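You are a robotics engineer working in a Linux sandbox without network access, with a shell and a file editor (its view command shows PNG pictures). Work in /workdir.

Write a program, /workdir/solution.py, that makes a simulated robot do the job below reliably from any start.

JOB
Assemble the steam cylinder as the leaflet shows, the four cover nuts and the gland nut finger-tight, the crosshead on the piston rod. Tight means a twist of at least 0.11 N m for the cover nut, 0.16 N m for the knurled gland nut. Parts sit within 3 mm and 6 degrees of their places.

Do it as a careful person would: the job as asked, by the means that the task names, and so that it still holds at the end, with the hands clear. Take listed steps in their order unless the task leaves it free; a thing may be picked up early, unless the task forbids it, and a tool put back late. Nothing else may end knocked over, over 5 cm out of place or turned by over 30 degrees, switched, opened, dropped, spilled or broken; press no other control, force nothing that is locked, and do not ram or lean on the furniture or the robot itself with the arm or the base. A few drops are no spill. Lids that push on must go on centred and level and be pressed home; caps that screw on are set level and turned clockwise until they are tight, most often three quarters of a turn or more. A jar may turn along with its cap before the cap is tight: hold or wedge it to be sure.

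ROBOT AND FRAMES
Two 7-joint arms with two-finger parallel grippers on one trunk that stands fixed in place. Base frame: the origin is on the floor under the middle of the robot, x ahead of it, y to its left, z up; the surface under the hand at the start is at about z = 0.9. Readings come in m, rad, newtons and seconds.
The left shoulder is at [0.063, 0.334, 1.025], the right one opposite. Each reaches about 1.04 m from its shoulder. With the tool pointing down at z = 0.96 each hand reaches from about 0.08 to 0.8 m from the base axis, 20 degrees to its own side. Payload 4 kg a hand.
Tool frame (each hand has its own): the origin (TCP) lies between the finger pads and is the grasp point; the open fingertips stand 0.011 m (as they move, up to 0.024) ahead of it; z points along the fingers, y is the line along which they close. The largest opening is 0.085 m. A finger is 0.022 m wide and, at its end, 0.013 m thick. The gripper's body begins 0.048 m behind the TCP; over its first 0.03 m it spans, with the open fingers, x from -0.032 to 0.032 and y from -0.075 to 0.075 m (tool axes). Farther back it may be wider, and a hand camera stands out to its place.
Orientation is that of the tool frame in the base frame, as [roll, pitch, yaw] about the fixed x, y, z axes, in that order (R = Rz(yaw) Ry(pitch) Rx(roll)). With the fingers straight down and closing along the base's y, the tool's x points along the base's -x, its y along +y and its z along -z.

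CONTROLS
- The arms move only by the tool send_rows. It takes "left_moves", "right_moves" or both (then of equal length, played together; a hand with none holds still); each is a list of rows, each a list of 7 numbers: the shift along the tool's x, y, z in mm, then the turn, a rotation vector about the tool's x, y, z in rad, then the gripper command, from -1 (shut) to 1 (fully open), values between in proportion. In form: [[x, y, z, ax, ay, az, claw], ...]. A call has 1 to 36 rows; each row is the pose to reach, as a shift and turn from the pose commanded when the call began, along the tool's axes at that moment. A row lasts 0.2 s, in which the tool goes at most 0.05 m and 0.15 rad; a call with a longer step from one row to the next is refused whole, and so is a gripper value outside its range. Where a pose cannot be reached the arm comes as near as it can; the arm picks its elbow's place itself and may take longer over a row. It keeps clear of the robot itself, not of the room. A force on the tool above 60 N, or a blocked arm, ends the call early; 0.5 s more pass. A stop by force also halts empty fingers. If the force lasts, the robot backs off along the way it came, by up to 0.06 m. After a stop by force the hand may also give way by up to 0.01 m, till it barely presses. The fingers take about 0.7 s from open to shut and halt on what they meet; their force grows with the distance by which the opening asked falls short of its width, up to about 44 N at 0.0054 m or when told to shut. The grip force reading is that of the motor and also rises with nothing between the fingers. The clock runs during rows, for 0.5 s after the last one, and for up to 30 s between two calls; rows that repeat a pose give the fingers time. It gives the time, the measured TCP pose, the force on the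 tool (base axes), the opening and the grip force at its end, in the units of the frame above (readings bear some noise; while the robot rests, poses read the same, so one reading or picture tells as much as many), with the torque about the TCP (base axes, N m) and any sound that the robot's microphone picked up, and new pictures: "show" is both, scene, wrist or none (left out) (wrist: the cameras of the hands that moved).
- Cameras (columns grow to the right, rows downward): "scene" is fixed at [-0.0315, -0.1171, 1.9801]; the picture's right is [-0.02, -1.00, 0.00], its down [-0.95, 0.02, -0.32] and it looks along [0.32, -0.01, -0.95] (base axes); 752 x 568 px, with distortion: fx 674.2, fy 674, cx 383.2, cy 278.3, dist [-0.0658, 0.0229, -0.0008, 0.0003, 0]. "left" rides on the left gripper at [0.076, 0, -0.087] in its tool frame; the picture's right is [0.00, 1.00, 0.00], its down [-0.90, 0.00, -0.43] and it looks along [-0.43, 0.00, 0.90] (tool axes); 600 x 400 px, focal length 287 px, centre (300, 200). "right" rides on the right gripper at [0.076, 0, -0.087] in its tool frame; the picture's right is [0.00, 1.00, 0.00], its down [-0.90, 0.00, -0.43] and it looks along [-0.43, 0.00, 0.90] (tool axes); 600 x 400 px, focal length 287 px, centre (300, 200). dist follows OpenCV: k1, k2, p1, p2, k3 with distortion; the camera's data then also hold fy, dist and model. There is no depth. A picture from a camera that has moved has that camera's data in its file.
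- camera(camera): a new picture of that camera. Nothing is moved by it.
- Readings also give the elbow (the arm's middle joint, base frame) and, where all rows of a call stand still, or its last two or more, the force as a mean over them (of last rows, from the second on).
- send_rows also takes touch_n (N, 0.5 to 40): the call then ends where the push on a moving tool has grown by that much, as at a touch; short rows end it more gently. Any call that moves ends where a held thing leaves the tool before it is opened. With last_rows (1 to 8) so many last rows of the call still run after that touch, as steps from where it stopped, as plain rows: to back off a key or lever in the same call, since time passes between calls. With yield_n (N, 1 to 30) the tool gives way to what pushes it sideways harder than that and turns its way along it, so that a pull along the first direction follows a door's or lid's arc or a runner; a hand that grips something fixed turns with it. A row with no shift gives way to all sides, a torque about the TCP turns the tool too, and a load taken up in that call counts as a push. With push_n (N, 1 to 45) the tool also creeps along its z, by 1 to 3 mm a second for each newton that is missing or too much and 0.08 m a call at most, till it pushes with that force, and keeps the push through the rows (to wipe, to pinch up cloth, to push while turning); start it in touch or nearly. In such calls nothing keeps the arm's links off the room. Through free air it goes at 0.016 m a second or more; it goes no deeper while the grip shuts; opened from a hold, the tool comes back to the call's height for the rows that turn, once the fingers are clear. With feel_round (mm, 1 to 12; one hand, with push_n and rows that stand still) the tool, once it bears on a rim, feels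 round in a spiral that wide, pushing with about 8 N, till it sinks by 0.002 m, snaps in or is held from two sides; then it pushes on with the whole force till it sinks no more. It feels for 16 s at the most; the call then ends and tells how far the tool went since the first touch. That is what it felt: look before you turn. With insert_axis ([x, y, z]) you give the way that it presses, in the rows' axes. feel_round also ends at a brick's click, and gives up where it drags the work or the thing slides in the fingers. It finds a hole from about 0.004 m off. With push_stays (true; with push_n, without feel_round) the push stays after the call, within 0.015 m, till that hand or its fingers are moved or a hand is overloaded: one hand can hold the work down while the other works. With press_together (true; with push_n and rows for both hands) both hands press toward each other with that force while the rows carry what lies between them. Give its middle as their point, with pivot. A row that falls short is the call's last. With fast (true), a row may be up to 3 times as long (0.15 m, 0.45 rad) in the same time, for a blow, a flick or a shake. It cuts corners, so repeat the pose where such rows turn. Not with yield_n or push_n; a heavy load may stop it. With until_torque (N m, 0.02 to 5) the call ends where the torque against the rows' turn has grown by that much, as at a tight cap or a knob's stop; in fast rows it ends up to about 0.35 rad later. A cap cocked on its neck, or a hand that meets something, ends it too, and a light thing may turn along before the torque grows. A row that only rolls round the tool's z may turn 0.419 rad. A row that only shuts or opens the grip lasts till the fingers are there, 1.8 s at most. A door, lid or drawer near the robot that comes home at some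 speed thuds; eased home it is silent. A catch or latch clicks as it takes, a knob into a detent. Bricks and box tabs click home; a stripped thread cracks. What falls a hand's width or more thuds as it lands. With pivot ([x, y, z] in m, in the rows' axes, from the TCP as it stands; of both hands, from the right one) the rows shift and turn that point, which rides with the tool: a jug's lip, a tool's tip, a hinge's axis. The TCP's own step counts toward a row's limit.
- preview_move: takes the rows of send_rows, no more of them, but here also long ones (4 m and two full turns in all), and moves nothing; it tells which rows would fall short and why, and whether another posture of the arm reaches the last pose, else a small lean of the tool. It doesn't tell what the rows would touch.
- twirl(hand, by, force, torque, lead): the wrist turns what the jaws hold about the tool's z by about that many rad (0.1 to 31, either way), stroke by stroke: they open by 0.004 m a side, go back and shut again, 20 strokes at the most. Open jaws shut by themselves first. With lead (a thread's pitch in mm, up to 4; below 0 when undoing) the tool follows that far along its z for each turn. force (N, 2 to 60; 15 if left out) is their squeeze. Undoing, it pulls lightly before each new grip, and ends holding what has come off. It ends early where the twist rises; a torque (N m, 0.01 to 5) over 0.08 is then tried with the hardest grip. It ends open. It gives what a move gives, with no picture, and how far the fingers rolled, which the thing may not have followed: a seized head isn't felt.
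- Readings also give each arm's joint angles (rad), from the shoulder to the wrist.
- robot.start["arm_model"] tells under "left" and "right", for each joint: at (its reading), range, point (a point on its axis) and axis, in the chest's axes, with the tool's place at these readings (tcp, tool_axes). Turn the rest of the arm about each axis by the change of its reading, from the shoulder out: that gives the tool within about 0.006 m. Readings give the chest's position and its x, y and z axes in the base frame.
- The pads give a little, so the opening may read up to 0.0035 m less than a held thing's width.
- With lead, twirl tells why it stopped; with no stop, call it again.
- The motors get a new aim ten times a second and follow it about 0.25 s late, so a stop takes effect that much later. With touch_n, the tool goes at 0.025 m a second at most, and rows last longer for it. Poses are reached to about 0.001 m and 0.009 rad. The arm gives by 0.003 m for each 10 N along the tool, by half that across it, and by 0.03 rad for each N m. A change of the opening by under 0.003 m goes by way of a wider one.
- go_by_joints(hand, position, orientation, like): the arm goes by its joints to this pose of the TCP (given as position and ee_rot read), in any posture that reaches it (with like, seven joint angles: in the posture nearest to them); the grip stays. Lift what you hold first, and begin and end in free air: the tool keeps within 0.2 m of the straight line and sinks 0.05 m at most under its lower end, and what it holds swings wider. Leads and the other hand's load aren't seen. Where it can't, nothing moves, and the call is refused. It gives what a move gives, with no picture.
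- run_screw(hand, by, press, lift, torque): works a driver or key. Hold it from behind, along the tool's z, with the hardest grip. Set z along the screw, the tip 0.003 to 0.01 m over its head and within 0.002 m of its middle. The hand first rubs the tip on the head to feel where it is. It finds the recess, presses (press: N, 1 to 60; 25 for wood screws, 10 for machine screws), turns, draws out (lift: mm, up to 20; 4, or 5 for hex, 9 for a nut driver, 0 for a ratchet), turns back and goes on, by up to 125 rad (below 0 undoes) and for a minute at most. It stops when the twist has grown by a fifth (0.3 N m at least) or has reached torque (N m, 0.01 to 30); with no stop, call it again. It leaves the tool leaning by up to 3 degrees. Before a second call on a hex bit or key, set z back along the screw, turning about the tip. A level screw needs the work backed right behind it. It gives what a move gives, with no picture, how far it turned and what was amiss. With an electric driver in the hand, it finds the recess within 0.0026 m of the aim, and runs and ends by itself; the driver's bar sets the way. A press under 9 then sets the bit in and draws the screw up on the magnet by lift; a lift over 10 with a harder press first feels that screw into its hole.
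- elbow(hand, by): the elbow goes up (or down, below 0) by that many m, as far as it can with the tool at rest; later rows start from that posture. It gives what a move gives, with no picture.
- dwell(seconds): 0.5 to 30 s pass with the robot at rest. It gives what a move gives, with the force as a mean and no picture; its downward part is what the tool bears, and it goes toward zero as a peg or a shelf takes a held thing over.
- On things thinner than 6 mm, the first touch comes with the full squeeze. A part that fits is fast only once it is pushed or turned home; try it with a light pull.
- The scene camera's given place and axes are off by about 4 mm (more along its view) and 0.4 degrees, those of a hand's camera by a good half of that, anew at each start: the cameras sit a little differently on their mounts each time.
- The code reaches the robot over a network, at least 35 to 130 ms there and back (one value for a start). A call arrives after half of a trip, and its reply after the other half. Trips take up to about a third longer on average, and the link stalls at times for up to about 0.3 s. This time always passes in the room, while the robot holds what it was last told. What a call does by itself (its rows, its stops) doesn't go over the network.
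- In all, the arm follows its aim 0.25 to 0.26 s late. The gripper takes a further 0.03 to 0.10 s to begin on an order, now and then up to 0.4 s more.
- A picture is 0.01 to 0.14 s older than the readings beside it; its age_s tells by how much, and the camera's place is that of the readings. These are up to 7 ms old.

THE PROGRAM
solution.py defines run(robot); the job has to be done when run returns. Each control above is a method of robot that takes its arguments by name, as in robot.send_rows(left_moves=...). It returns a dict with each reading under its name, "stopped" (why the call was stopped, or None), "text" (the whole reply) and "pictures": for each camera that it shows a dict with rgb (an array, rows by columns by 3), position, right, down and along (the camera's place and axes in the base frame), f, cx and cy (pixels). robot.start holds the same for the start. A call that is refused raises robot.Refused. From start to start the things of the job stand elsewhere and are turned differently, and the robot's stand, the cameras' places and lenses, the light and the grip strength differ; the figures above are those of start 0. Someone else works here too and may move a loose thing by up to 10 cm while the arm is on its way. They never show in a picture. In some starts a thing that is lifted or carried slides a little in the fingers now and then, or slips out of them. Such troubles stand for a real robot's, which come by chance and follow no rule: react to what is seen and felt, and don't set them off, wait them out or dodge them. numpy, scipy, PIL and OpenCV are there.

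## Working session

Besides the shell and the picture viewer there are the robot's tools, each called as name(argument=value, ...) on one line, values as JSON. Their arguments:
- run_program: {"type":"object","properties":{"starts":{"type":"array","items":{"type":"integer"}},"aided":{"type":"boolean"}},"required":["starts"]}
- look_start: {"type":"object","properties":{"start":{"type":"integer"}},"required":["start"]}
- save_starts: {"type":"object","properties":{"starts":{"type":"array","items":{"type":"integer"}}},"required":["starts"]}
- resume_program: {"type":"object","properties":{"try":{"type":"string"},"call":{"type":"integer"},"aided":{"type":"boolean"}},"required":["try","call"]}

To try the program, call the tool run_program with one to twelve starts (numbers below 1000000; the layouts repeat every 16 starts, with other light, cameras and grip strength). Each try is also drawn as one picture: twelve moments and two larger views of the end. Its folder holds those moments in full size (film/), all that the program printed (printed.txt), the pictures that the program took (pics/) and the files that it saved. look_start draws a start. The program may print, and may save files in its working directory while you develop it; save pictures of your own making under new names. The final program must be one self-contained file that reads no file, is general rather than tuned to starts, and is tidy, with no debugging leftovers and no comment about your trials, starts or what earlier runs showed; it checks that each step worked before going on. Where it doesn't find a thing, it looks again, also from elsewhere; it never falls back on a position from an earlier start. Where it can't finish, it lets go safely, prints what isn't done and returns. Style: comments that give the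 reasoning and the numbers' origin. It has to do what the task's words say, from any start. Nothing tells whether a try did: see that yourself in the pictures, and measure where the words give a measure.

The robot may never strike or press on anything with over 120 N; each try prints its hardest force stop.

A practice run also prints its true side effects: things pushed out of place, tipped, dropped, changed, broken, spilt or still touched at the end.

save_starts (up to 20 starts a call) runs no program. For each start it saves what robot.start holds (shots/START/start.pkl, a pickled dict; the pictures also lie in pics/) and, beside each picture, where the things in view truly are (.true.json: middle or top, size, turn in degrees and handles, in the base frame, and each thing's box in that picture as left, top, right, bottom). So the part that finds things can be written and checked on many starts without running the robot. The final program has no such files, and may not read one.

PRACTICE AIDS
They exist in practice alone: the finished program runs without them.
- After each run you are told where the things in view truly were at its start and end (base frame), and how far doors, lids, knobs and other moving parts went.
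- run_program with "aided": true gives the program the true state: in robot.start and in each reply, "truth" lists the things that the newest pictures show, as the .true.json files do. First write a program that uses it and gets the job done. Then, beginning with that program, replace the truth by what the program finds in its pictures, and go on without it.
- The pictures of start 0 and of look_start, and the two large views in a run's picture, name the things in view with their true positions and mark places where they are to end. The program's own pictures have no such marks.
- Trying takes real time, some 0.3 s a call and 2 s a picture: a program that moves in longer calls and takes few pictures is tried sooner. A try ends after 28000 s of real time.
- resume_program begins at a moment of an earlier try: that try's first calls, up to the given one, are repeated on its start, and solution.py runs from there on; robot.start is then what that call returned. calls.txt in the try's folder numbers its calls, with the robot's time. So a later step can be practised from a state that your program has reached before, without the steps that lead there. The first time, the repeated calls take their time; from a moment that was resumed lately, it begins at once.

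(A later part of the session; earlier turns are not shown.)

run_program(starts=[8,1], aided=true)

```text
start 8: the program ran to its end; ended at 1570 s after 900 calls; force stops 0; side effects: none; picture: runs/019_start8/film.png
truly, at the start (base frame, m): piston with rod middle [0.489, 0.08, 0.972], turned 110.0 degrees; copper gasket middle [0.261, 0.26, 0.915], turned -90.0 degrees; back cover middle [0.425, 0.355, 0.922], turned -155.0 degrees; neck bush middle [0.388, 0.186, 0.904], turned 100.0 degrees; packing ring middle [0.249, -0.311, 0.904], turned -151.0 degrees; packing ring middle [0.325, -0.398, 0.904], turned 87.0 degrees; crosshead middle [0.242, -0.226, 0.935], turned -137.0 degrees; cover nut middle [0.194, 0.056, 0.904], turned 19.0 degrees; cover nut middle [0.187, 0.146, 0.904], turned -158.0 degrees; cover nut middle [0.237, 0.05, 0.904], turned -168.0 degrees; cover nut middle [0.275, -0.382, 0.904], turned -178.0 degrees; knurled gland nut middle [0.216, -0.412, 0.908], turned -80.0 degrees; cylinder leaflet middle [0.452, -0.28, 1.033], turned -90.0 degrees; ink pad middle [0.636, -0.09, 0.908], turned -90.0 degrees; rubber stamp middle [0.636, -0.22, 0.939], turned -90.0 degrees; second fitting bench drawer middle [0.367, -0.223, 0.777], slid to 0.0 (shut 0.0, open 0.445)
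truly, at the end (base frame, m): copper gasket middle [0.355, 0.08, 1.001], turned -91.0 degrees; back cover middle [0.355, 0.079, 1.02], turned 180.0 degrees; crosshead middle [0.355, 0.08, 1.078], turned -90.0 degrees; cover nut middle [0.321, 0.045, 1.017], turned -121.0 degrees; cover nut middle [0.321, 0.115, 1.017], turned -92.0 degrees; cover nut middle [0.391, 0.115, 1.017], turned 59.0 degrees; knurled gland nut middle [0.355, 0.079, 1.041], turned 140.0 degrees; vice jaw middle [0.161, 0.52, 0.97], slid to 0.0 (shut 0.0, open 0.08); vice screw bar middle [0.086, 0.52, 0.946], turned to 0.0 degrees (shut 0.0, open 200.0); chip brush middle [0.336, -0.66, 0.908], turned 5.0 degrees; cylinder leaflet middle [0.452, -0.28, 1.033], turned -90.0 degrees
truly, parts that move: second fitting bench drawer slides from 0 (shut) to 445 (open) mm: 0 at the start, 0 to 0 on the way, 0 at the end; vice jaw slides from 0 (shut) to 80 (open) mm: 0 at the start, 0 to 0 on the way, 0 at the end; left fitting bench drawer slides from 0 (shut) to 445 (open) mm: 0 at the start, 0 to 0 on the way, 0 at the end; vice screw bar turns from 0 (shut) to 200 (open) degrees: 0 at the start, 0 to 0 on the way, 0 at the end
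[146] done: gasket
[178] done: piston
[204] done: room round the cylinder
[221] trying again: the left arm was stopped on its way: stopped in row 8 (left hand): the held thing left the tool; the commanded pose is now the measured one
[285] done: back cover
[463] done: cover nut 1
[475] trying again: the fingers could not get round the cover nut
[675] done: cover nut 2
[851] done: cover nut 3
[1070] done: cover nut 4
[1122] done: neck bush
[1139] trying again: the packing ring is not where it was
[1267] done: packing ring 1
[1342] done: packing ring 2
[1361] trying again: the gland nut has slipped out of the fingers
[1531] done: gland nut
[1566] done: crosshead

start 1: the program ran to its end; ended at 1086 s after 583 calls; force stops 0; side effects: none; picture: runs/019_start1/film.png
truly, at the start (base frame, m): piston with rod middle [0.539, 0.337, 0.972], turned -7.0 degrees; copper gasket middle [0.261, 0.41, 0.915], turned -90.0 degrees; back cover middle [0.472, 0.562, 0.922], turned -148.0 degrees; neck bush middle [0.372, 0.127, 0.904], turned 166.0 degrees; packing ring middle [0.491, 0.152, 0.904], turned -44.0 degrees; packing ring middle [0.481, 0.203, 0.904], turned 169.0 degrees; crosshead middle [0.222, -0.3, 0.927], turned 2.0 degrees; cover nut middle [0.326, -0.01, 0.904], turned 100.0 degrees; cover nut middle [0.307, 0.045, 0.912], turned -120.0 degrees; cover nut middle [0.242, 0.235, 0.904], turned -115.0 degrees; cover nut middle [0.268, -0.081, 0.912], turned 121.0 degrees; knurled gland nut middle [0.221, -0.201, 0.908], turned 147.0 degrees; cylinder leaflet middle [0.452, -0.13, 1.033], turned -90.0 degrees; rubber stamp middle [0.636, -0.07, 0.939], turned -90.0 degrees; ink pad middle [0.636, 0.06, 0.908], turned -90.0 degrees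; pipe wrench middle [0.803, -0.07, 1.241], turned -161.0 degrees
truly, at the end (base frame, m): piston with rod middle [0.356, 0.23, 0.995], turned -49.0 degrees; copper gasket middle [0.356, 0.229, 1.001], turned 180.0 degrees; back cover middle [0.355, 0.229, 1.02], turned 180.0 degrees; neck bush middle [0.206, 0.219, 0.904], turned 136.0 degrees; packing ring middle [0.491, 0.152, 0.904], turned -44.0 degrees; packing ring middle [0.481, 0.203, 0.904], turned 169.0 degrees; crosshead middle [0.222, -0.3, 0.927], turned 2.0 degrees; cover nut middle [0.321, 0.265, 1.017], turned -95.0 degrees; cover nut middle [0.321, 0.195, 1.017], turned -121.0 degrees; cover nut middle [0.391, 0.265, 1.017], turned 117.0 degrees; cover nut middle [0.391, 0.195, 1.017], turned -27.0 degrees; vice jaw middle [0.161, 0.67, 0.97], slid to 0.0 (shut 0.0, open 0.08); vice screw bar middle [0.086, 0.67, 0.946], turned to 0.0 degrees (shut 0.0, open 200.0); chip brush middle [0.336, -0.51, 0.908], turned 5.0 degrees; safety goggles middle [0.286, -0.77, 0.937], turned -80.0 degrees
truly, parts that move: second fitting bench drawer slides from 0 (shut) to 445 (open) mm: 0 at the start, 0 to 0 on the way, 0 at the end; bench grinder wheels turns from 0 (shut) to 180 (open) degrees: 0 at the start, 0 to 0 on the way, 0 at the end; vice jaw slides from 0 (shut) to 80 (open) mm: 0 at the start, 0 to 0 on the way, 0 at the end; left fitting bench drawer slides from 0 (shut) to 445 (open) mm: 0 at the start, 0 to 0 on the way, 0 at the end; vice screw bar turns from 0 (shut) to 200 (open) degrees: 0 at the start, 0 to 0 on the way, 0 at the end
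[135] done: gasket
[167] done: piston
[249] done: room round the cylinder
[303] done: back cover
[492] done: cover nut 1
[694] done: cover nut 2
[884] done: cover nut 3
[1082] giving up: row 1 steps farther than a row can; nothing moved. Not done: cover nut 4, neck bush, packing ring 1, packing ring 2, gland nut, crosshead
```

```bash
cd /workdir; wc -l src/*.py dev/dbg.py; cat runs/019_start1/log.txt | cut -c1-220 | tail -120
```

```text
  115 src/a_head.py
  272 src/b_shapes.py
  190 src/c_view.py
  161 src/c_wfit.py
  279 src/d_arm.py
  140 src/e_grasp.py
  286 src/f_station.py
  260 src/g_job.py
   71 dev/dbg.py
 1774 total
[368] stroke 3 True tq 0.01 F [1.4 4.7 0.1] w 17.00 g 10.80 roll 0.06
[375] stroke 4 True tq 0.01 F [-2.6  2.5  1.4] w 16.90 g 11.00 roll 0.07
[382] stroke 5 True tq 0.04 F [-2.4  3.8  0. ] w 16.70 g 11.40 roll 0.06
[389] stroke 6 True tq 0.03 F [-0.5  2.5  0.2] w 16.80 g 11.70 roll 0.06
[396] stroke 7 True tq 0.01 F [-0.5  3.2 -0.8] w 16.70 g 14.90 roll 0.07
[402] stroke 8 True tq 0.00 F [0.1 2.3 1.1] w 16.90 g 15.40 roll 0.06
[409] stroke 9 True tq 0.03 F [-2.4  0.3 -0.3] w 16.80 g 14.80 roll 0.07
[416] stroke 10 True tq 0.02 F [-3.5  3.8  1.3] w 17.00 g 15.50 roll 0.07
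[423] stroke 11 True tq 0.02 F [-2.1  2.5  3.1] w 16.60 g 15.60 roll 0.06
[430] stroke 12 True tq -0.03 F [-3.3  3.1 -0.6] w 16.70 g 11.70 roll 0.06
[438] stroke 13 True tq 0.04 F [-4.1  2.7 -0.5] w 16.90 g 12.00 roll 0.07
[445] stroke 14 True tq 0.00 F [-2.7  1.6 -0.1] w 16.70 g 15.20 roll 0.06
[451] stroke 15 True tq 0.02 F [-3.2  2.4  0.4] w 16.70 g 15.20 roll 0.08
[458] stroke 16 True tq 0.02 F [-4.7  2.6 -0.6] w 16.90 g 15.10 roll 0.07
[465] stroke 17 True tq 0.04 F [-4.5  3.3  0.2] w 17.40 g 15.20 roll 0.07
[471]    call 235 send_rows left {'until_torque': 0.2} stopped in row 2 (left hand): the torque grew by the amount asked; the commanded pose is now the measured one F [0.6 0.2 0. ]
[471] stroke 18 False tq 0.12 F [0.6 0.2 0. ] w 17.60 g 16.50 roll -1.73
[476]    call 240 send_rows left {'until_torque': 0.2} stopped in row 5 (left hand): the torque grew by the amount asked; the commanded pose is now the measured one F [ 0.  -0.4  0.1]
[476] tight 18 False tq -0.20 F [ 0.  -0.4  0.1] w 16.90 g 39.60 roll -1.75
[480]    call 244 send_rows left {'until_torque': 0.2} stopped in row 5 (left hand): the torque grew by the amount asked; the commanded pose is now the measured one F [0.5 0.5 0.1]
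[480] tight 18 False tq -0.25 F [0.5 0.5 0.1] w 16.70 g 39.60 roll -1.72
[492] seated cover nut 0.70 [0.1 0.1 0.5] 2.19 true-est [-0.4  0.6  0.2] tilt 0 dyaw -18 z 1.013
[492] take nut[-48, -185, 12] 0.66 left cost 0.13 lean 0.00 cpu 50.71
[496] sight nut[-49, -185, 12] 0.74 pic 42 moved 0.67 true-est [-0.4  1.1  0.3] tilt 0 dyaw -0 z 0.908
[500] sight nut[-49, -186, 12] 0.74 pic 43 moved 0.65 true-est [0.1 1.5 0.3] tilt 0 dyaw -0 z 0.908
[505] took True 16.70
[505] grip cover nut 0.70 pic 44 d [ 0.2 -1.2  1.2] turn [-0.  -0.6 -0.5] true-est [0.5 2.5 0.8] tilt 0 dyaw 0 z 0.978 w 16.70
[508] grip cover nut 0.73 pic 45 d [0.1 0.1 0.2] turn [-0.   0.1 -0.3] true-est [0.  2.4 1.7] tilt 0 dyaw -0 z 1.044 w 16.70
[515]    call 270 send_rows left {'touch_n': 3} stopped in row 6 (left hand): the force on the tool changed by as much as was asked; the commanded pose now li F [-1.1 -0.5 -0.2]
[515] slide gate 5.05 gap -1.47 F [-1.1 -0.5 -0.2]
[522] stroke 0 True tq 0.03 F [-0.7  3.8 -0.2] w 16.90 g 11.80 roll -0.23
[531] stroke 1 True tq -0.01 F [-4.8  5.6  2. ] w 16.60 g 11.30 roll -0.22
[539] stroke 2 True tq -0.01 F [-4.5  4.3  1.7] w 16.90 g 11.10 roll -0.23
[547] stroke 3 True tq 0.01 F [-5.9  4.   4.9] w 16.70 g 10.50 roll -0.22
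[555] stroke 4 True tq -0.02 F [-6.6  3.6  1.8] w 16.80 g 10.90 roll -0.23
[563] stroke 5 True tq -0.01 F [-5.3  0.5  0.9] w 16.80 g 11.50 roll -0.22
[571] stroke 6 True tq 0.00 F [-4.6  5.1  0.8] w 16.80 g 14.50 roll -0.24
[578] stroke 7 True tq 0.00 F [-4.2  0.9  1.6] w 17.10 g 15.70 roll -0.22
[586] stroke 8 True tq 0.00 F [-6.2  2.7  2.1] w 16.90 g 11.30 roll -0.23
[594] stroke 9 True tq 0.04 F [-5.4  2.2  1.6] w 17.10 g 14.90 roll -0.22
[602] stroke 10 True tq 0.00 F [-6.1  3.3  2.7] w 17.10 g 15.10 roll -0.22
[611] stroke 11 True tq 0.01 F [-5.6  2.3  2. ] w 16.70 g 14.80 roll -0.22
[619] stroke 12 True tq 0.02 F [-6.2  3.6  2.6] w 17.20 g 14.90 roll -0.22
[627] stroke 13 True tq 0.03 F [-4.7  3.3  1.6] w 17.00 g 11.40 roll -0.23
[635] stroke 14 True tq 0.04 F [-5.9  2.7  2.1] w 16.90 g 12.00 roll -0.22
[644] stroke 15 True tq -0.02 F [-5.5  1.6  1.8] w 16.70 g 11.80 roll -0.22
[652] stroke 16 True tq -0.02 F [-5.5  3.7  1.1] w 16.70 g 15.30 roll -0.22
[661] stroke 17 True tq 0.05 F [-5.2  3.4  2.2] w 17.30 g 11.50 roll -0.23
[667]    call 349 send_rows left {'until_torque': 0.2} stopped in row 2 (left hand): the torque grew by the amount asked; the commanded pose is now the measured one F [-0.9  0.1  0.1]
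[667] stroke 18 False tq 0.09 F [-0.9  0.1  0.1] w 17.50 g 16.60 roll -2.02
[672]    call 354 send_rows left {'until_torque': 0.2} stopped in row 4 (left hand): the torque grew by the amount asked; the commanded pose is now the measured one F [ 0.5 -0.1  0.1]
[672] tight 18 False tq -0.10 F [ 0.5 -0.1  0.1] w 16.80 g 39.80 roll -2.07
[678]    call 359 send_rows left {'until_torque': 0.2} stopped in row 5 (left hand): the torque grew by the amount asked; the commanded pose is now the measured one F [0.7 1.2 0. ]
[678] tight 18 False tq -0.36 F [0.7 1.2 0. ] w 16.60 g 39.40 roll -2.04
[694] seated cover nut 0.65 [0.1 0.  0.8] 0.42 true-est [0.3 1.3 0.3] tilt 0 dyaw -16 z 1.013
[694] take nut[-29, -239, 4] 0.68 left cost 3.18 lean 0.00 cpu 52.25
[699] sight nut[-29, -240, 4] 0.74 pic 48 moved 0.22 true-est [-1.   0.5  0.2] tilt 0 dyaw 0 z 0.9
[702] sight nut[-29, -240, 4] 0.69 pic 49 moved 0.22 true-est [-1.1  0.5  0.2] tilt 0 dyaw 1 z 0.9
[708] took True 16.80
[708] grip cover nut 0.78 pic 50 d [ 0.1 -1.   0.7] turn [-0.  -1.   0.5] true-est [-1.   0.5  1. ] tilt 0 dyaw 1 z 0.971 w 16.80
[716] grip cover nut 0.76 pic 51 d [ 0.2 -0.1 -0.5] turn [-0.  -0.3 -0.3] true-est [0.4 1.1 0.5] tilt 0 dyaw -1 z 1.042 w 16.80
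[723]    call 385 send_rows left {'touch_n': 3} stopped in row 5 (left hand): the force on the tool changed by as much as was asked; the commanded pose now li F [-0.2  1.5  1. ]
[728]    call 386 send_rows left {'push_n': 5, 'feel_round': 4} stopped in row 2 (left hand): it sank and bears again, or is held from two sides; the commanded pose is now th F [-0.2  0.9 -0.1]
[729]    call 387 send_rows left {'touch_n': 3} stopped in row 1 (left hand): the force on the tool changed by as much as was asked; the commanded pose now li F [ 0.2 -0.2  0.7]
[729] slide gate 5.01 gap -0.03 F [ 0.2 -0.2  0.7]
[734] stroke 0 True tq -0.01 F [-0.5  3.2  0.7] w 16.60 g 11.80 roll 1.58
[742] stroke 1 True tq 0.01 F [-0.7  3.4  0.4] w 16.80 g 11.10 roll 1.57
[748] stroke 2 True tq 0.02 F [-0.1  2.5  0.2] w 16.40 g 11.60 roll 1.58
[754] stroke 3 True tq 0.02 F [-0.1  3.8  1. ] w 16.90 g 11.30 roll 1.58
[761] stroke 4 True tq 0.00 F [1.  3.8 1. ] w 17.00 g 11.20 roll 1.58
[767] stroke 5 True tq 0.01 F [ 2.3  2.9 -1.1] w 16.90 g 11.90 roll 1.58
[773] stroke 6 True tq 0.00 F [-0.3  5.   0.5] w 16.80 g 11.40 roll 1.58
[780] stroke 7 True tq 0.00 F [0.4 3.8 0.4] w 16.60 g 14.90 roll 1.58
[787] stroke 8 True tq 0.01 F [-0.7  3.4  0.4] w 17.00 g 15.20 roll 1.58
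[793] stroke 9 True tq 0.03 F [1. 5. 1.] w 16.70 g 15.10 roll 1.58
[800] stroke 10 True tq 0.01 F [1.  5.8 0.9] w 16.80 g 15.10 roll 1.57
[806] stroke 11 True tq 0.01 F [0.3 4.8 0.9] w 16.80 g 14.90 roll 1.58
[813] stroke 12 True tq 0.05 F [1.2 3.8 0.6] w 16.90 g 15.50 roll 1.58
[819] stroke 13 True tq 0.01 F [1.  4.1 0.6] w 16.90 g 15.10 roll 1.58
[826] stroke 14 True tq 0.00 F [0.  4.8 1.7] w 16.80 g 14.90 roll 1.58
[833] stroke 15 True tq 0.01 F [0.4 3.8 1.4] w 16.80 g 15.00 roll 1.58
[839] stroke 16 True tq 0.02 F [0.1 3.7 0.9] w 16.70 g 14.50 roll 1.58
[846] stroke 17 True tq 0.04 F [0.  2.9 0.3] w 17.00 g 11.80 roll 1.58
[852]    call 463 send_rows left {'until_torque': 0.2} stopped in row 3 (left hand): the torque grew by the amount asked; the commanded pose is now the measured one F [-0.2  1.9 -0.1]
[852] stroke 18 False tq 0.10 F [-0.2  1.9 -0.1] w 17.90 g 20.60 roll -0.15
[858]    call 468 send_rows left {'until_torque': 0.2} stopped in row 5 (left hand): the torque grew by the amount asked; the commanded pose is now the measured one F [1.5 1.1 0.4]
[858] tight 18 False tq -0.25 F [1.5 1.1 0.4] w 16.50 g 39.60 roll -0.20
[863]    call 473 send_rows left {'until_torque': 0.2} stopped in row 5 (left hand): the torque grew by the amount asked; the commanded pose is now the measured one F [-0.4  1.8 -0.3]
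[863] tight 18 False tq -0.20 F [-0.4  1.8 -0.3] w 17.30 g 39.70 roll -0.17
[884]    call 482 go_by_joints left {}  F [ 0.3  0.9 -1.4]
[884] seated cover nut 0.68 [-0.2  0.5  0.9] 1.30 true-est [0.3 0.6 0.2] tilt 0 dyaw -20 z 1.013
[884] take nut[-87, -310, 12] 0.65 left cost 0.04 lean 0.00 cpu 53.59
[888] sight nut[-88, -311, 12] 0.79 pic 54 moved 0.94 true-est [-0.5  0.8  0.3] tilt 0 dyaw -0 z 0.908
[891] sight nut[-88, -311, 12] 0.78 pic 55 moved 0.22 true-est [-0.5  0.7  0.3] tilt 0 dyaw 1 z 0.908
[896] took True 16.90
[896] grip cover nut 0.80 pic 56 d [ 0.1 -1.1  0.6] turn [-0.  -1.3  0.6] true-est [-1.1  1.7  1.2] tilt 0 dyaw 1 z 0.977 w 16.90
[904] grip cover nut 0.78 pic 57 d [ 0.1 -0.1 -3. ] turn [-0.  -0.  -0.7] true-est [0.9 0.4 0.8] tilt 0 dyaw -1 z 1.046 w 16.90
[908]    call 498 send_rows left {'touch_n': 3} stopped in row 5 (left hand): the force on the tool changed by as much as was asked; the commanded pose now li F [-0.7 -0.6 -0.1]
[927] slide gate 4.99 gap -0.84 F [-4.5  0.6  9.9]
[936] stroke 0 True tq 0.02 F [-2.3  2.4  2.4] w 16.80 g 11.40 roll 1.44
[945] stroke 1 True tq 0.08 F [-3.8  1.7  2.7] w 16.80 g 11.30 roll 1.44
[954] stroke 2 True tq 0.09 F [-3.1  0.8  3.9] w 16.90 g 11.10 roll 1.44
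[961] stroke 3 True tq -0.04 F [-5.2  2.9  2.4] w 16.80 g 11.40 roll 1.44
[969] stroke 4 True tq 0.10 F [-3.4  2.   1.7] w 16.90 g 12.00 roll 1.43
[976] stroke 5 True tq 0.02 F [-3.8  0.3  2.3] w 16.90 g 11.40 roll 1.44
[986] stroke 6 True tq 0.05 F [-3.7  1.3  2.7] w 16.90 g 11.40 roll 1.44
[994] stroke 7 True tq 0.05 F [-4.6  1.1  3.6] w 16.90 g 11.40 roll 1.44
[1002] stroke 8 True tq 0.02 F [-4.4  1.6  3. ] w 17.00 g 10.80 roll 1.43
[1010] stroke 9 True tq 0.09 F [-4.4  1.4  3. ] w 16.90 g 10.70 roll 1.43
[1018] stroke 10 True tq -0.07 F [-4.4  1.6  2.8] w 16.80 g 11.10 roll 1.44
[1026] stroke 11 True tq 0.00 F [-4.5  0.7  2.2] w 17.20 g 12.10 roll 1.44
[1034] stroke 12 True tq 0.07 F [-5.4  2.6  3.5] w 16.80 g 11.60 roll 1.43
[1042] stroke 13 True tq 0.01 F [-4.6  2.4  2.1] w 17.00 g 14.80 roll 1.44
[1050] stroke 14 True tq 0.04 F [-3.9  1.6  1.5] w 17.30 g 15.60 roll 1.44
[1059] stroke 15 True tq 0.06 F [-2.9  1.4  3. ] w 16.90 g 12.20 roll 1.43
[1067] stroke 16 True tq -0.02 F [-3.5  1.8  2.4] w 16.70 g 12.00 roll 1.44
[1075] stroke 17 True tq 0.06 F [-3.5  0.9  2.8] w 17.30 g 14.90 roll 1.43
[1081]    call 580 send_rows left {'until_torque': 0.2} stopped in row 2 (left hand): the torque grew by the amount asked; the commanded pose is now the measured one F [ 1.2 -0.4  0.5]
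[1081] stroke 18 False tq -0.07 F [ 1.2 -0.4  0.5] w 17.30 g 15.80 roll -0.44
[1086] end cpu 54.38 MB 272 pics 57 calls 582
```

```bash
cd /workdir; cat src/d_arm.py
```

```text
# --------------------------------------------------------------------------------------- arms

CAMERA_PLACE = np.array([0.076, 0, -0.087])     # in the tool frame, from the brief
CAMERA_SLANT = np.arcsin(0.43)                  # between its view and the fingers
WIDE_OPEN = 0.085
HIGH = BENCH_HEIGHT + 0.32      # fingertips above the tallest thing, the 265 mm leaflet


class Arm:
    """One arm with its gripper and camera. `aim` is the commanded pose, `tool` the measured one."""

    def __init__(self, robot, side, bench):
        self.robot, self.side, self.bench = robot, side, bench
        self.sign = 1 if side == "left" else -1     # the right arm's joints 1, 5, 7 count backwards
        model = robot.start["arm_model"][side]
        chest = np.array(robot.start["chest position"])
        base, shoulder, _, elbow, _, wrist, _ = np.array(model["point"]) + chest
        self.shoulder = np.r_[base[:2], shoulder[2]]
        self.upper, self.fore = length(elbow - shoulder), length(wrist - elbow)
        self.hand = length(model["tcp"] + chest - wrist)
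        self.limits = np.array(model["range"])[:, 1]
        self.held = None                            # the part in the fingers, placed in the tool frame
        self._read(robot.start)
        self.aim, self.opening = self.tool, WIDE_OPEN
        self.lens = Lens(robot.start["pictures"][side], self.tool)

    def _read(self, reply):
        def own(name):
            return np.array(reply[f"{self.side}_{name}"])
        self.tool = pose(own("position"), Rotation.from_euler("xyz", own("ee_rot")).as_matrix())
        self.force, self.torque = own("force"), own("torque")
        self.width, self.angles, self.elbow = float(own("gripper_width")), own("joint angles"), own("elbow")
        self.stopped = reply["stopped"]

    def joints(self, frames):
        """Joint angles for tool poses with the elbow straight up, and whether each is in reach.
        With the elbow up, no link but the hand comes down among the things on the bench."""
        frames = np.asarray(frames)
        wrist = frames[..., :3, 3] - self.hand * frames[..., :3, 2] - self.shoulder
        span, bearing = length(wrist), np.arctan2(wrist[..., 1], wrist[..., 0])
        bend = np.arccos(np.clip((span ** 2 - self.upper ** 2 - self.fore ** 2)
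                                 / (2 * self.upper * self.fore), -1, 1))
        lift = np.arccos(wrist[..., 2] / span) - np.arctan2(self.fore * np.sin(bend),
                                                            self.upper + self.fore * np.cos(bend))
        forearm = Rotation.from_euler("ZY", np.stack([bearing, lift + bend], -1)).as_matrix()
        rest = np.swapaxes(forearm, -1, -2) @ frames[..., :3, :3]
        twist = np.arctan2(rest[..., 1, 2], rest[..., 0, 2])
        nod = np.arccos(np.clip(rest[..., 2, 2], -1, 1))
        roll = np.arctan2(-rest[..., 2, 1], rest[..., 2, 0])
        # Margins to the joints' stops, to the stretched arm and to the straight wrist: near any
        # of them the arm swings its elbow out to keep up.
        fine = ((bend > 0.4) & (bend < self.limits[3] - 0.08) & (np.abs(twist) < 1.5) & (nod > 0.3)
                & (nod < self.limits[5] - 0.04) & (np.abs(roll) < self.limits[6] - 0.2))
        return np.stack([-self.sign * bearing, lift, 0 * lift, bend, self.sign * twist, nod,
                         self.sign * roll], -1), fine

    def reaches(self, frames):
        return self.joints(frames)[1]

    def roll_of(self, frames):
        """The last joint's angle, counted about the tool's z."""
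        return self.sign * self.joints(frames)[0][..., 6]

    def with_roll(self, frame, roll):
        return frame @ spun(roll - self.roll_of(frame))

    # ---- plain moves

    def _send(self, rows, **options):
        claw = np.clip(2 * self.opening / WIDE_OPEN - 1, -1, 1)
        rows = [[*map(float, row), float(claw)] for row in rows]
        self._read(self.robot.send_rows(**{f"{self.side}_moves": rows}, **options))

    def follow(self, frames, **options):
        """Pass through the poses, one per row. Tells whether the last one was come to."""
        for first in range(0, len(frames), 36):
            part, start = frames[first:first + 36], self.aim
            self._send([np.r_[within(start, frame[:3, 3]) / MM, turn_between(start, frame)]
                        for frame in part], **options)
            self.aim = part[-1]
            if self.stopped:
                self.aim = self.tool
                if "row's line" in self.stopped:    # after a touch the aim stays on the path
                    way = unit(part[-1][:3, 3] - start[:3, 3])
                    self.aim = shifted(start, way * (way @ (self.tool - start)[:3, 3]))
                return False
        return True

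    def line(self, goal, step=0.03, **options):
        """Go straight to a pose, `step` per row."""
        shift, twist = (goal - self.aim)[:3, 3], turn_between(self.aim, goal)
        count = max(1, int(np.ceil(max(length(shift) / step, length(twist) / 0.14))))
        return self.follow([shifted(self.aim, shift * part) @ pose(rotation=turn(twist * part))
                            for part in np.arange(1, count + 1) / count], **options)

    def shift(self, vector, **options):
        return self.line(shifted(self.aim, vector), **options)

    def grip(self, opening):
        self.opening = opening
        self._send([np.zeros(6)])
        if self.stopped:
            self.aim = self.tool

    def settle(self, goal, point=np.zeros(3)):
        """Go to a pose and nudge till a point that rides with the tool is right, seen from above:
        friction in the joints leaves the hand up to 1 mm off."""
        offset = np.zeros(3)
        for _ in range(5):
            self.line(shifted(goal, offset), step=0.01)
            error = (carried(goal, point) - carried(self.tool, point)) * (1, 1, 0)
            if length(error) < 0.5 * MM:
                break
            offset = 0.5 * offset + 0.8 * error

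    def touch(self, way, force):
        """Shift by `way` at 10 mm/s, at most till the push has grown by `force`; True at a touch."""
        return not self.shift(way, step=2 * MM, touch_n=force)

    def feel_round(self, force):
        """Push down and spiral out to 4 mm, till the held part finds its way on."""
        self._send([np.zeros(6)] * 2, push_n=force, feel_round=4)
        self.aim = self.tool

    def rub(self, way, force):
        """Shift by `way` at 10 mm/s while pressing along the fingers."""
        self.shift(way, step=2 * MM, push_n=force)
        self.aim = self.tool

    def withdraw(self, distance):
        if distance > MM:
            self.line(backed(self.aim, distance), step=0.012)

    def holds(self):
        return abs(self.width - self.held_width) < 3.5 * MM

    def check_hold(self):
        if not self.holds():
            raise Trouble(f"the {self.held.shape.name} has slipped out of the fingers")

    def release(self):
        self.held = None
        self.grip(self.pinch.opening)

    def unwind(self, goal):
        """Roll back to a pose on the same axis; the last joint never goes through its stop."""
        self.roll(self.roll_of(goal) - self.roll_of(self.aim), within(self.aim, goal[:3, 3])[2])
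        if length((self.aim - goal)[:3, 3]) > 0.3 * MM or length(turn_between(self.aim, goal)) > 0.004:
            self.line(goal)

    def roll(self, angle, sink=0.0, step=0.41, **options):
        """Turn about the fingers' axis, sinking along it; such rows may turn 0.419 rad each."""
        count = int(np.ceil(abs(angle) / step))
        self._send([np.array([0, 0, sink / MM, 0, 0, angle]) * (row + 1) / count
                    for row in range(count)], **options)
        self.aim = self.tool if self.stopped else self.aim @ pose(sink * Z, turn(angle * Z))
        return not self.stopped

    def look(self):
        return View(self.robot.camera(camera=self.side)["pictures"][self.side], self.lens, self.width)

    # ---- planned moves

    def cloud(self):
        """Points on the hand and on what it holds, as in hand_points."""
        hand = hand_points(max(self.opening, self.width))
        if self.held is None:
            return hand
        load = carried(self.held.frame, self.held.shape.skin)
        return np.vstack([hand, np.c_[load, np.full(len(load), 2 * MM)]])

    def _leg(self, start, end):
        """Rows along a straight line, with the last joint turning evenly, never through its stop."""
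        rolls = self.roll_of([start, end])
        shift = (end - start)[:3, 3]
        swing = length(end[:3, 2] - start[:3, 2]) + abs(rolls[1] - rolls[0])
        count = max(1, int(np.ceil(max(length(shift) / 0.04, swing / 0.13))))
        while True:
            frames = [self.with_roll(pointed(shifted(start, shift * part),
                                             unit(start[:3, 2] + (end - start)[:3, 2] * part)),
                                     rolls[0] + (rolls[1] - rolls[0]) * part)
                      for part in np.arange(1, count) / count] + [end]
            if max(length(turn_between(a, b)) for a, b in zip([start] + frames, frames)) < 0.147:
                return frames
            count += 1 + count // 8

    def _raised(self, frame, height, inward):
        """A pose with the fingers down above `frame`, drawn in toward the shoulder till in reach."""
        roll = np.clip(self.roll_of(frame), -2.8, 2.8)
        place = frame[:3, 3] - frame[:3, 2] * np.clip(height - frame[2, 3], 0, 0.1)
        place[2] = max(place[2], height)
        towards = unit((self.shoulder - place) * (1, 1, 0))
        options = [self.with_roll(pose(place + towards * pull, FINGERS_DOWN), roll)
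                   for pull in inward + np.arange(0, 0.2, 0.02)]
        return options[np.argmax(self.reaches(options))]

    def route(self, goal, but=()):
        """The lowest way to the goal that stays in reach and clear of all things, or None."""
        cloud = self.cloud()
        room = min(0.008, self.bench.clearance([self.aim, goal], cloud, but).min() - MM)
        ways = [[]] if length((goal - self.aim)[:2, 3]) < 0.08 or self._high([self.aim, goal]) else []
        # The tallest loose thing, the piston, is 145 mm high: cross the bench above that.
        lowest = self.bench.height + 0.16 + cloud[:, 2].max()
        for rise, inward in itertools.product((0, 0.04, 0.08, 0.13), (0, 0.08)):
            ways.append([self._raised(end, lowest + rise, inward) for end in (self.aim, goal)])
        for corners in ways:
            corners = [self.aim] + corners + [goal]
            frames = [frame for a, b in zip(corners, corners[1:]) if not np.allclose(a, b, atol=1e-4)
                      for frame in self._leg(a, b)] or [goal]
            halves = [shifted(b, (a - b)[:3, 3] / 2) for a, b in zip([self.aim] + frames, frames)]
            if (self.reaches(frames[-1:] + frames[1:]).all()
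                    and self.bench.clearance(frames + halves, cloud, but).min() >= room):
                return frames
        return None

    def _high(self, frames):
        return all(frame[2, 3] > self.bench.height + 0.155 + self.cloud()[:, 2].max() for frame in frames)

    def travel(self, goal, but=()):
        """Go to the goal by a clear route and come to rest; False if there is no such route."""
        frames = self.route(goal, but)
        if frames is None:
            return False
        if not self.follow(frames + [goal]):
            raise Trouble(f"the {self.side} arm was stopped on its way: {self.stopped}")
        self.raise_elbow()
        if length((self.tool - goal)[:3, 3]) > 2.5 * MM or length(turn_between(self.tool, goal)) > 0.02:
            self.aim = self.tool                    # the commanded pose was not quite the one believed
            self.line(goal)
        return True

    def raise_elbow(self):
        """The elbow drifts as the arm follows rows; bring it back up when it has gone far."""
        angles = self.joints(self.aim)[0]
        elbow = self.shoulder + self.upper * (np.sin(angles[1]) * heading(-self.sign * angles[0])
                                              + np.cos(angles[1]) * Z)
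        drifted = length(self.elbow - elbow) > 0.09 or abs(self.angles[6] - angles[6]) > 0.5
        if drifted and self._high([self.aim]):
            self._read(self.robot.go_by_joints(
                hand=self.side, position=self.aim[:3, 3].tolist(), like=angles.tolist(),
                orientation=Rotation.from_matrix(self.aim[:3, :3]).as_euler("xyz").tolist()))

    def viewpoints(self, target, azimuth, distance, slant=CAMERA_SLANT):
        """Tool poses in reach that show the target, the nearest first to the view asked for:
        from `distance`, facing `azimuth`, at `slant` from straight down."""
        options = []
        for swing, tip, back in itertools.product(np.arange(-60, 61, 20) * DEG,
                                                  np.array([0, -12, 12]) * DEG, (0, 0.04, -0.04, 0.08)):
            rotation = turn((azimuth + swing) * Z) @ turn((CAMERA_SLANT - slant - tip) * Y) @ FINGERS_DOWN
            # The target is put 6 degrees above the picture's middle, well clear of the fingers.
            sight = turn((6 * DEG - CAMERA_SLANT) * Y) @ Z * (distance + back)
            options.append((abs(swing) + 2 * abs(tip) + 6 * abs(back),
                            pose(target - rotation @ (CAMERA_PLACE + sight), rotation)))
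        frames = np.array([frame for _, frame in sorted(options, key=lambda option: option[0])])
        return frames[self.reaches(frames)]

    def look_at(self, target, azimuth, distance, slant):
        """A picture of the target from about the view asked for, or None if there is none to be had."""
        for frame in self.viewpoints(target, azimuth, distance, slant):
            if self._high([frame]) and self.bench.clearance([frame], self.cloud())[0] > 0.012 and self.travel(frame):
                return self.look()
        return None

    def unfold(self):
        """From wherever the hand starts, with the bench still unknown, to a high pose near the body."""
        inward = unit((self.shoulder - self.aim[:3, 3]) * (1, 1, 0))
        self.shift(0.03 * inward + max(0, HIGH - 0.02 - self.aim[2, 3]) * Z)
        self.line(self.with_roll(pose((0.27, self.sign * 0.25, HIGH), FINGERS_DOWN),
                                 np.clip(self.sign * self.angles[6], -2.5, 2.5)))
        self.raise_elbow()

    def park(self):
        """Go up beside the own shoulder, where the other arm never comes."""
        place = np.r_[self.shoulder[:2] + (0.15, self.sign * 0.22), HIGH]
        if length(self.aim[:3, 3] - place) > 0.01 and not self.travel(
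                self.with_roll(pose(place, FINGERS_DOWN), np.clip(self.roll_of(self.aim), -2.5, 2.5))):
            raise Trouble(f"the {self.side} arm has no clear way back")
```

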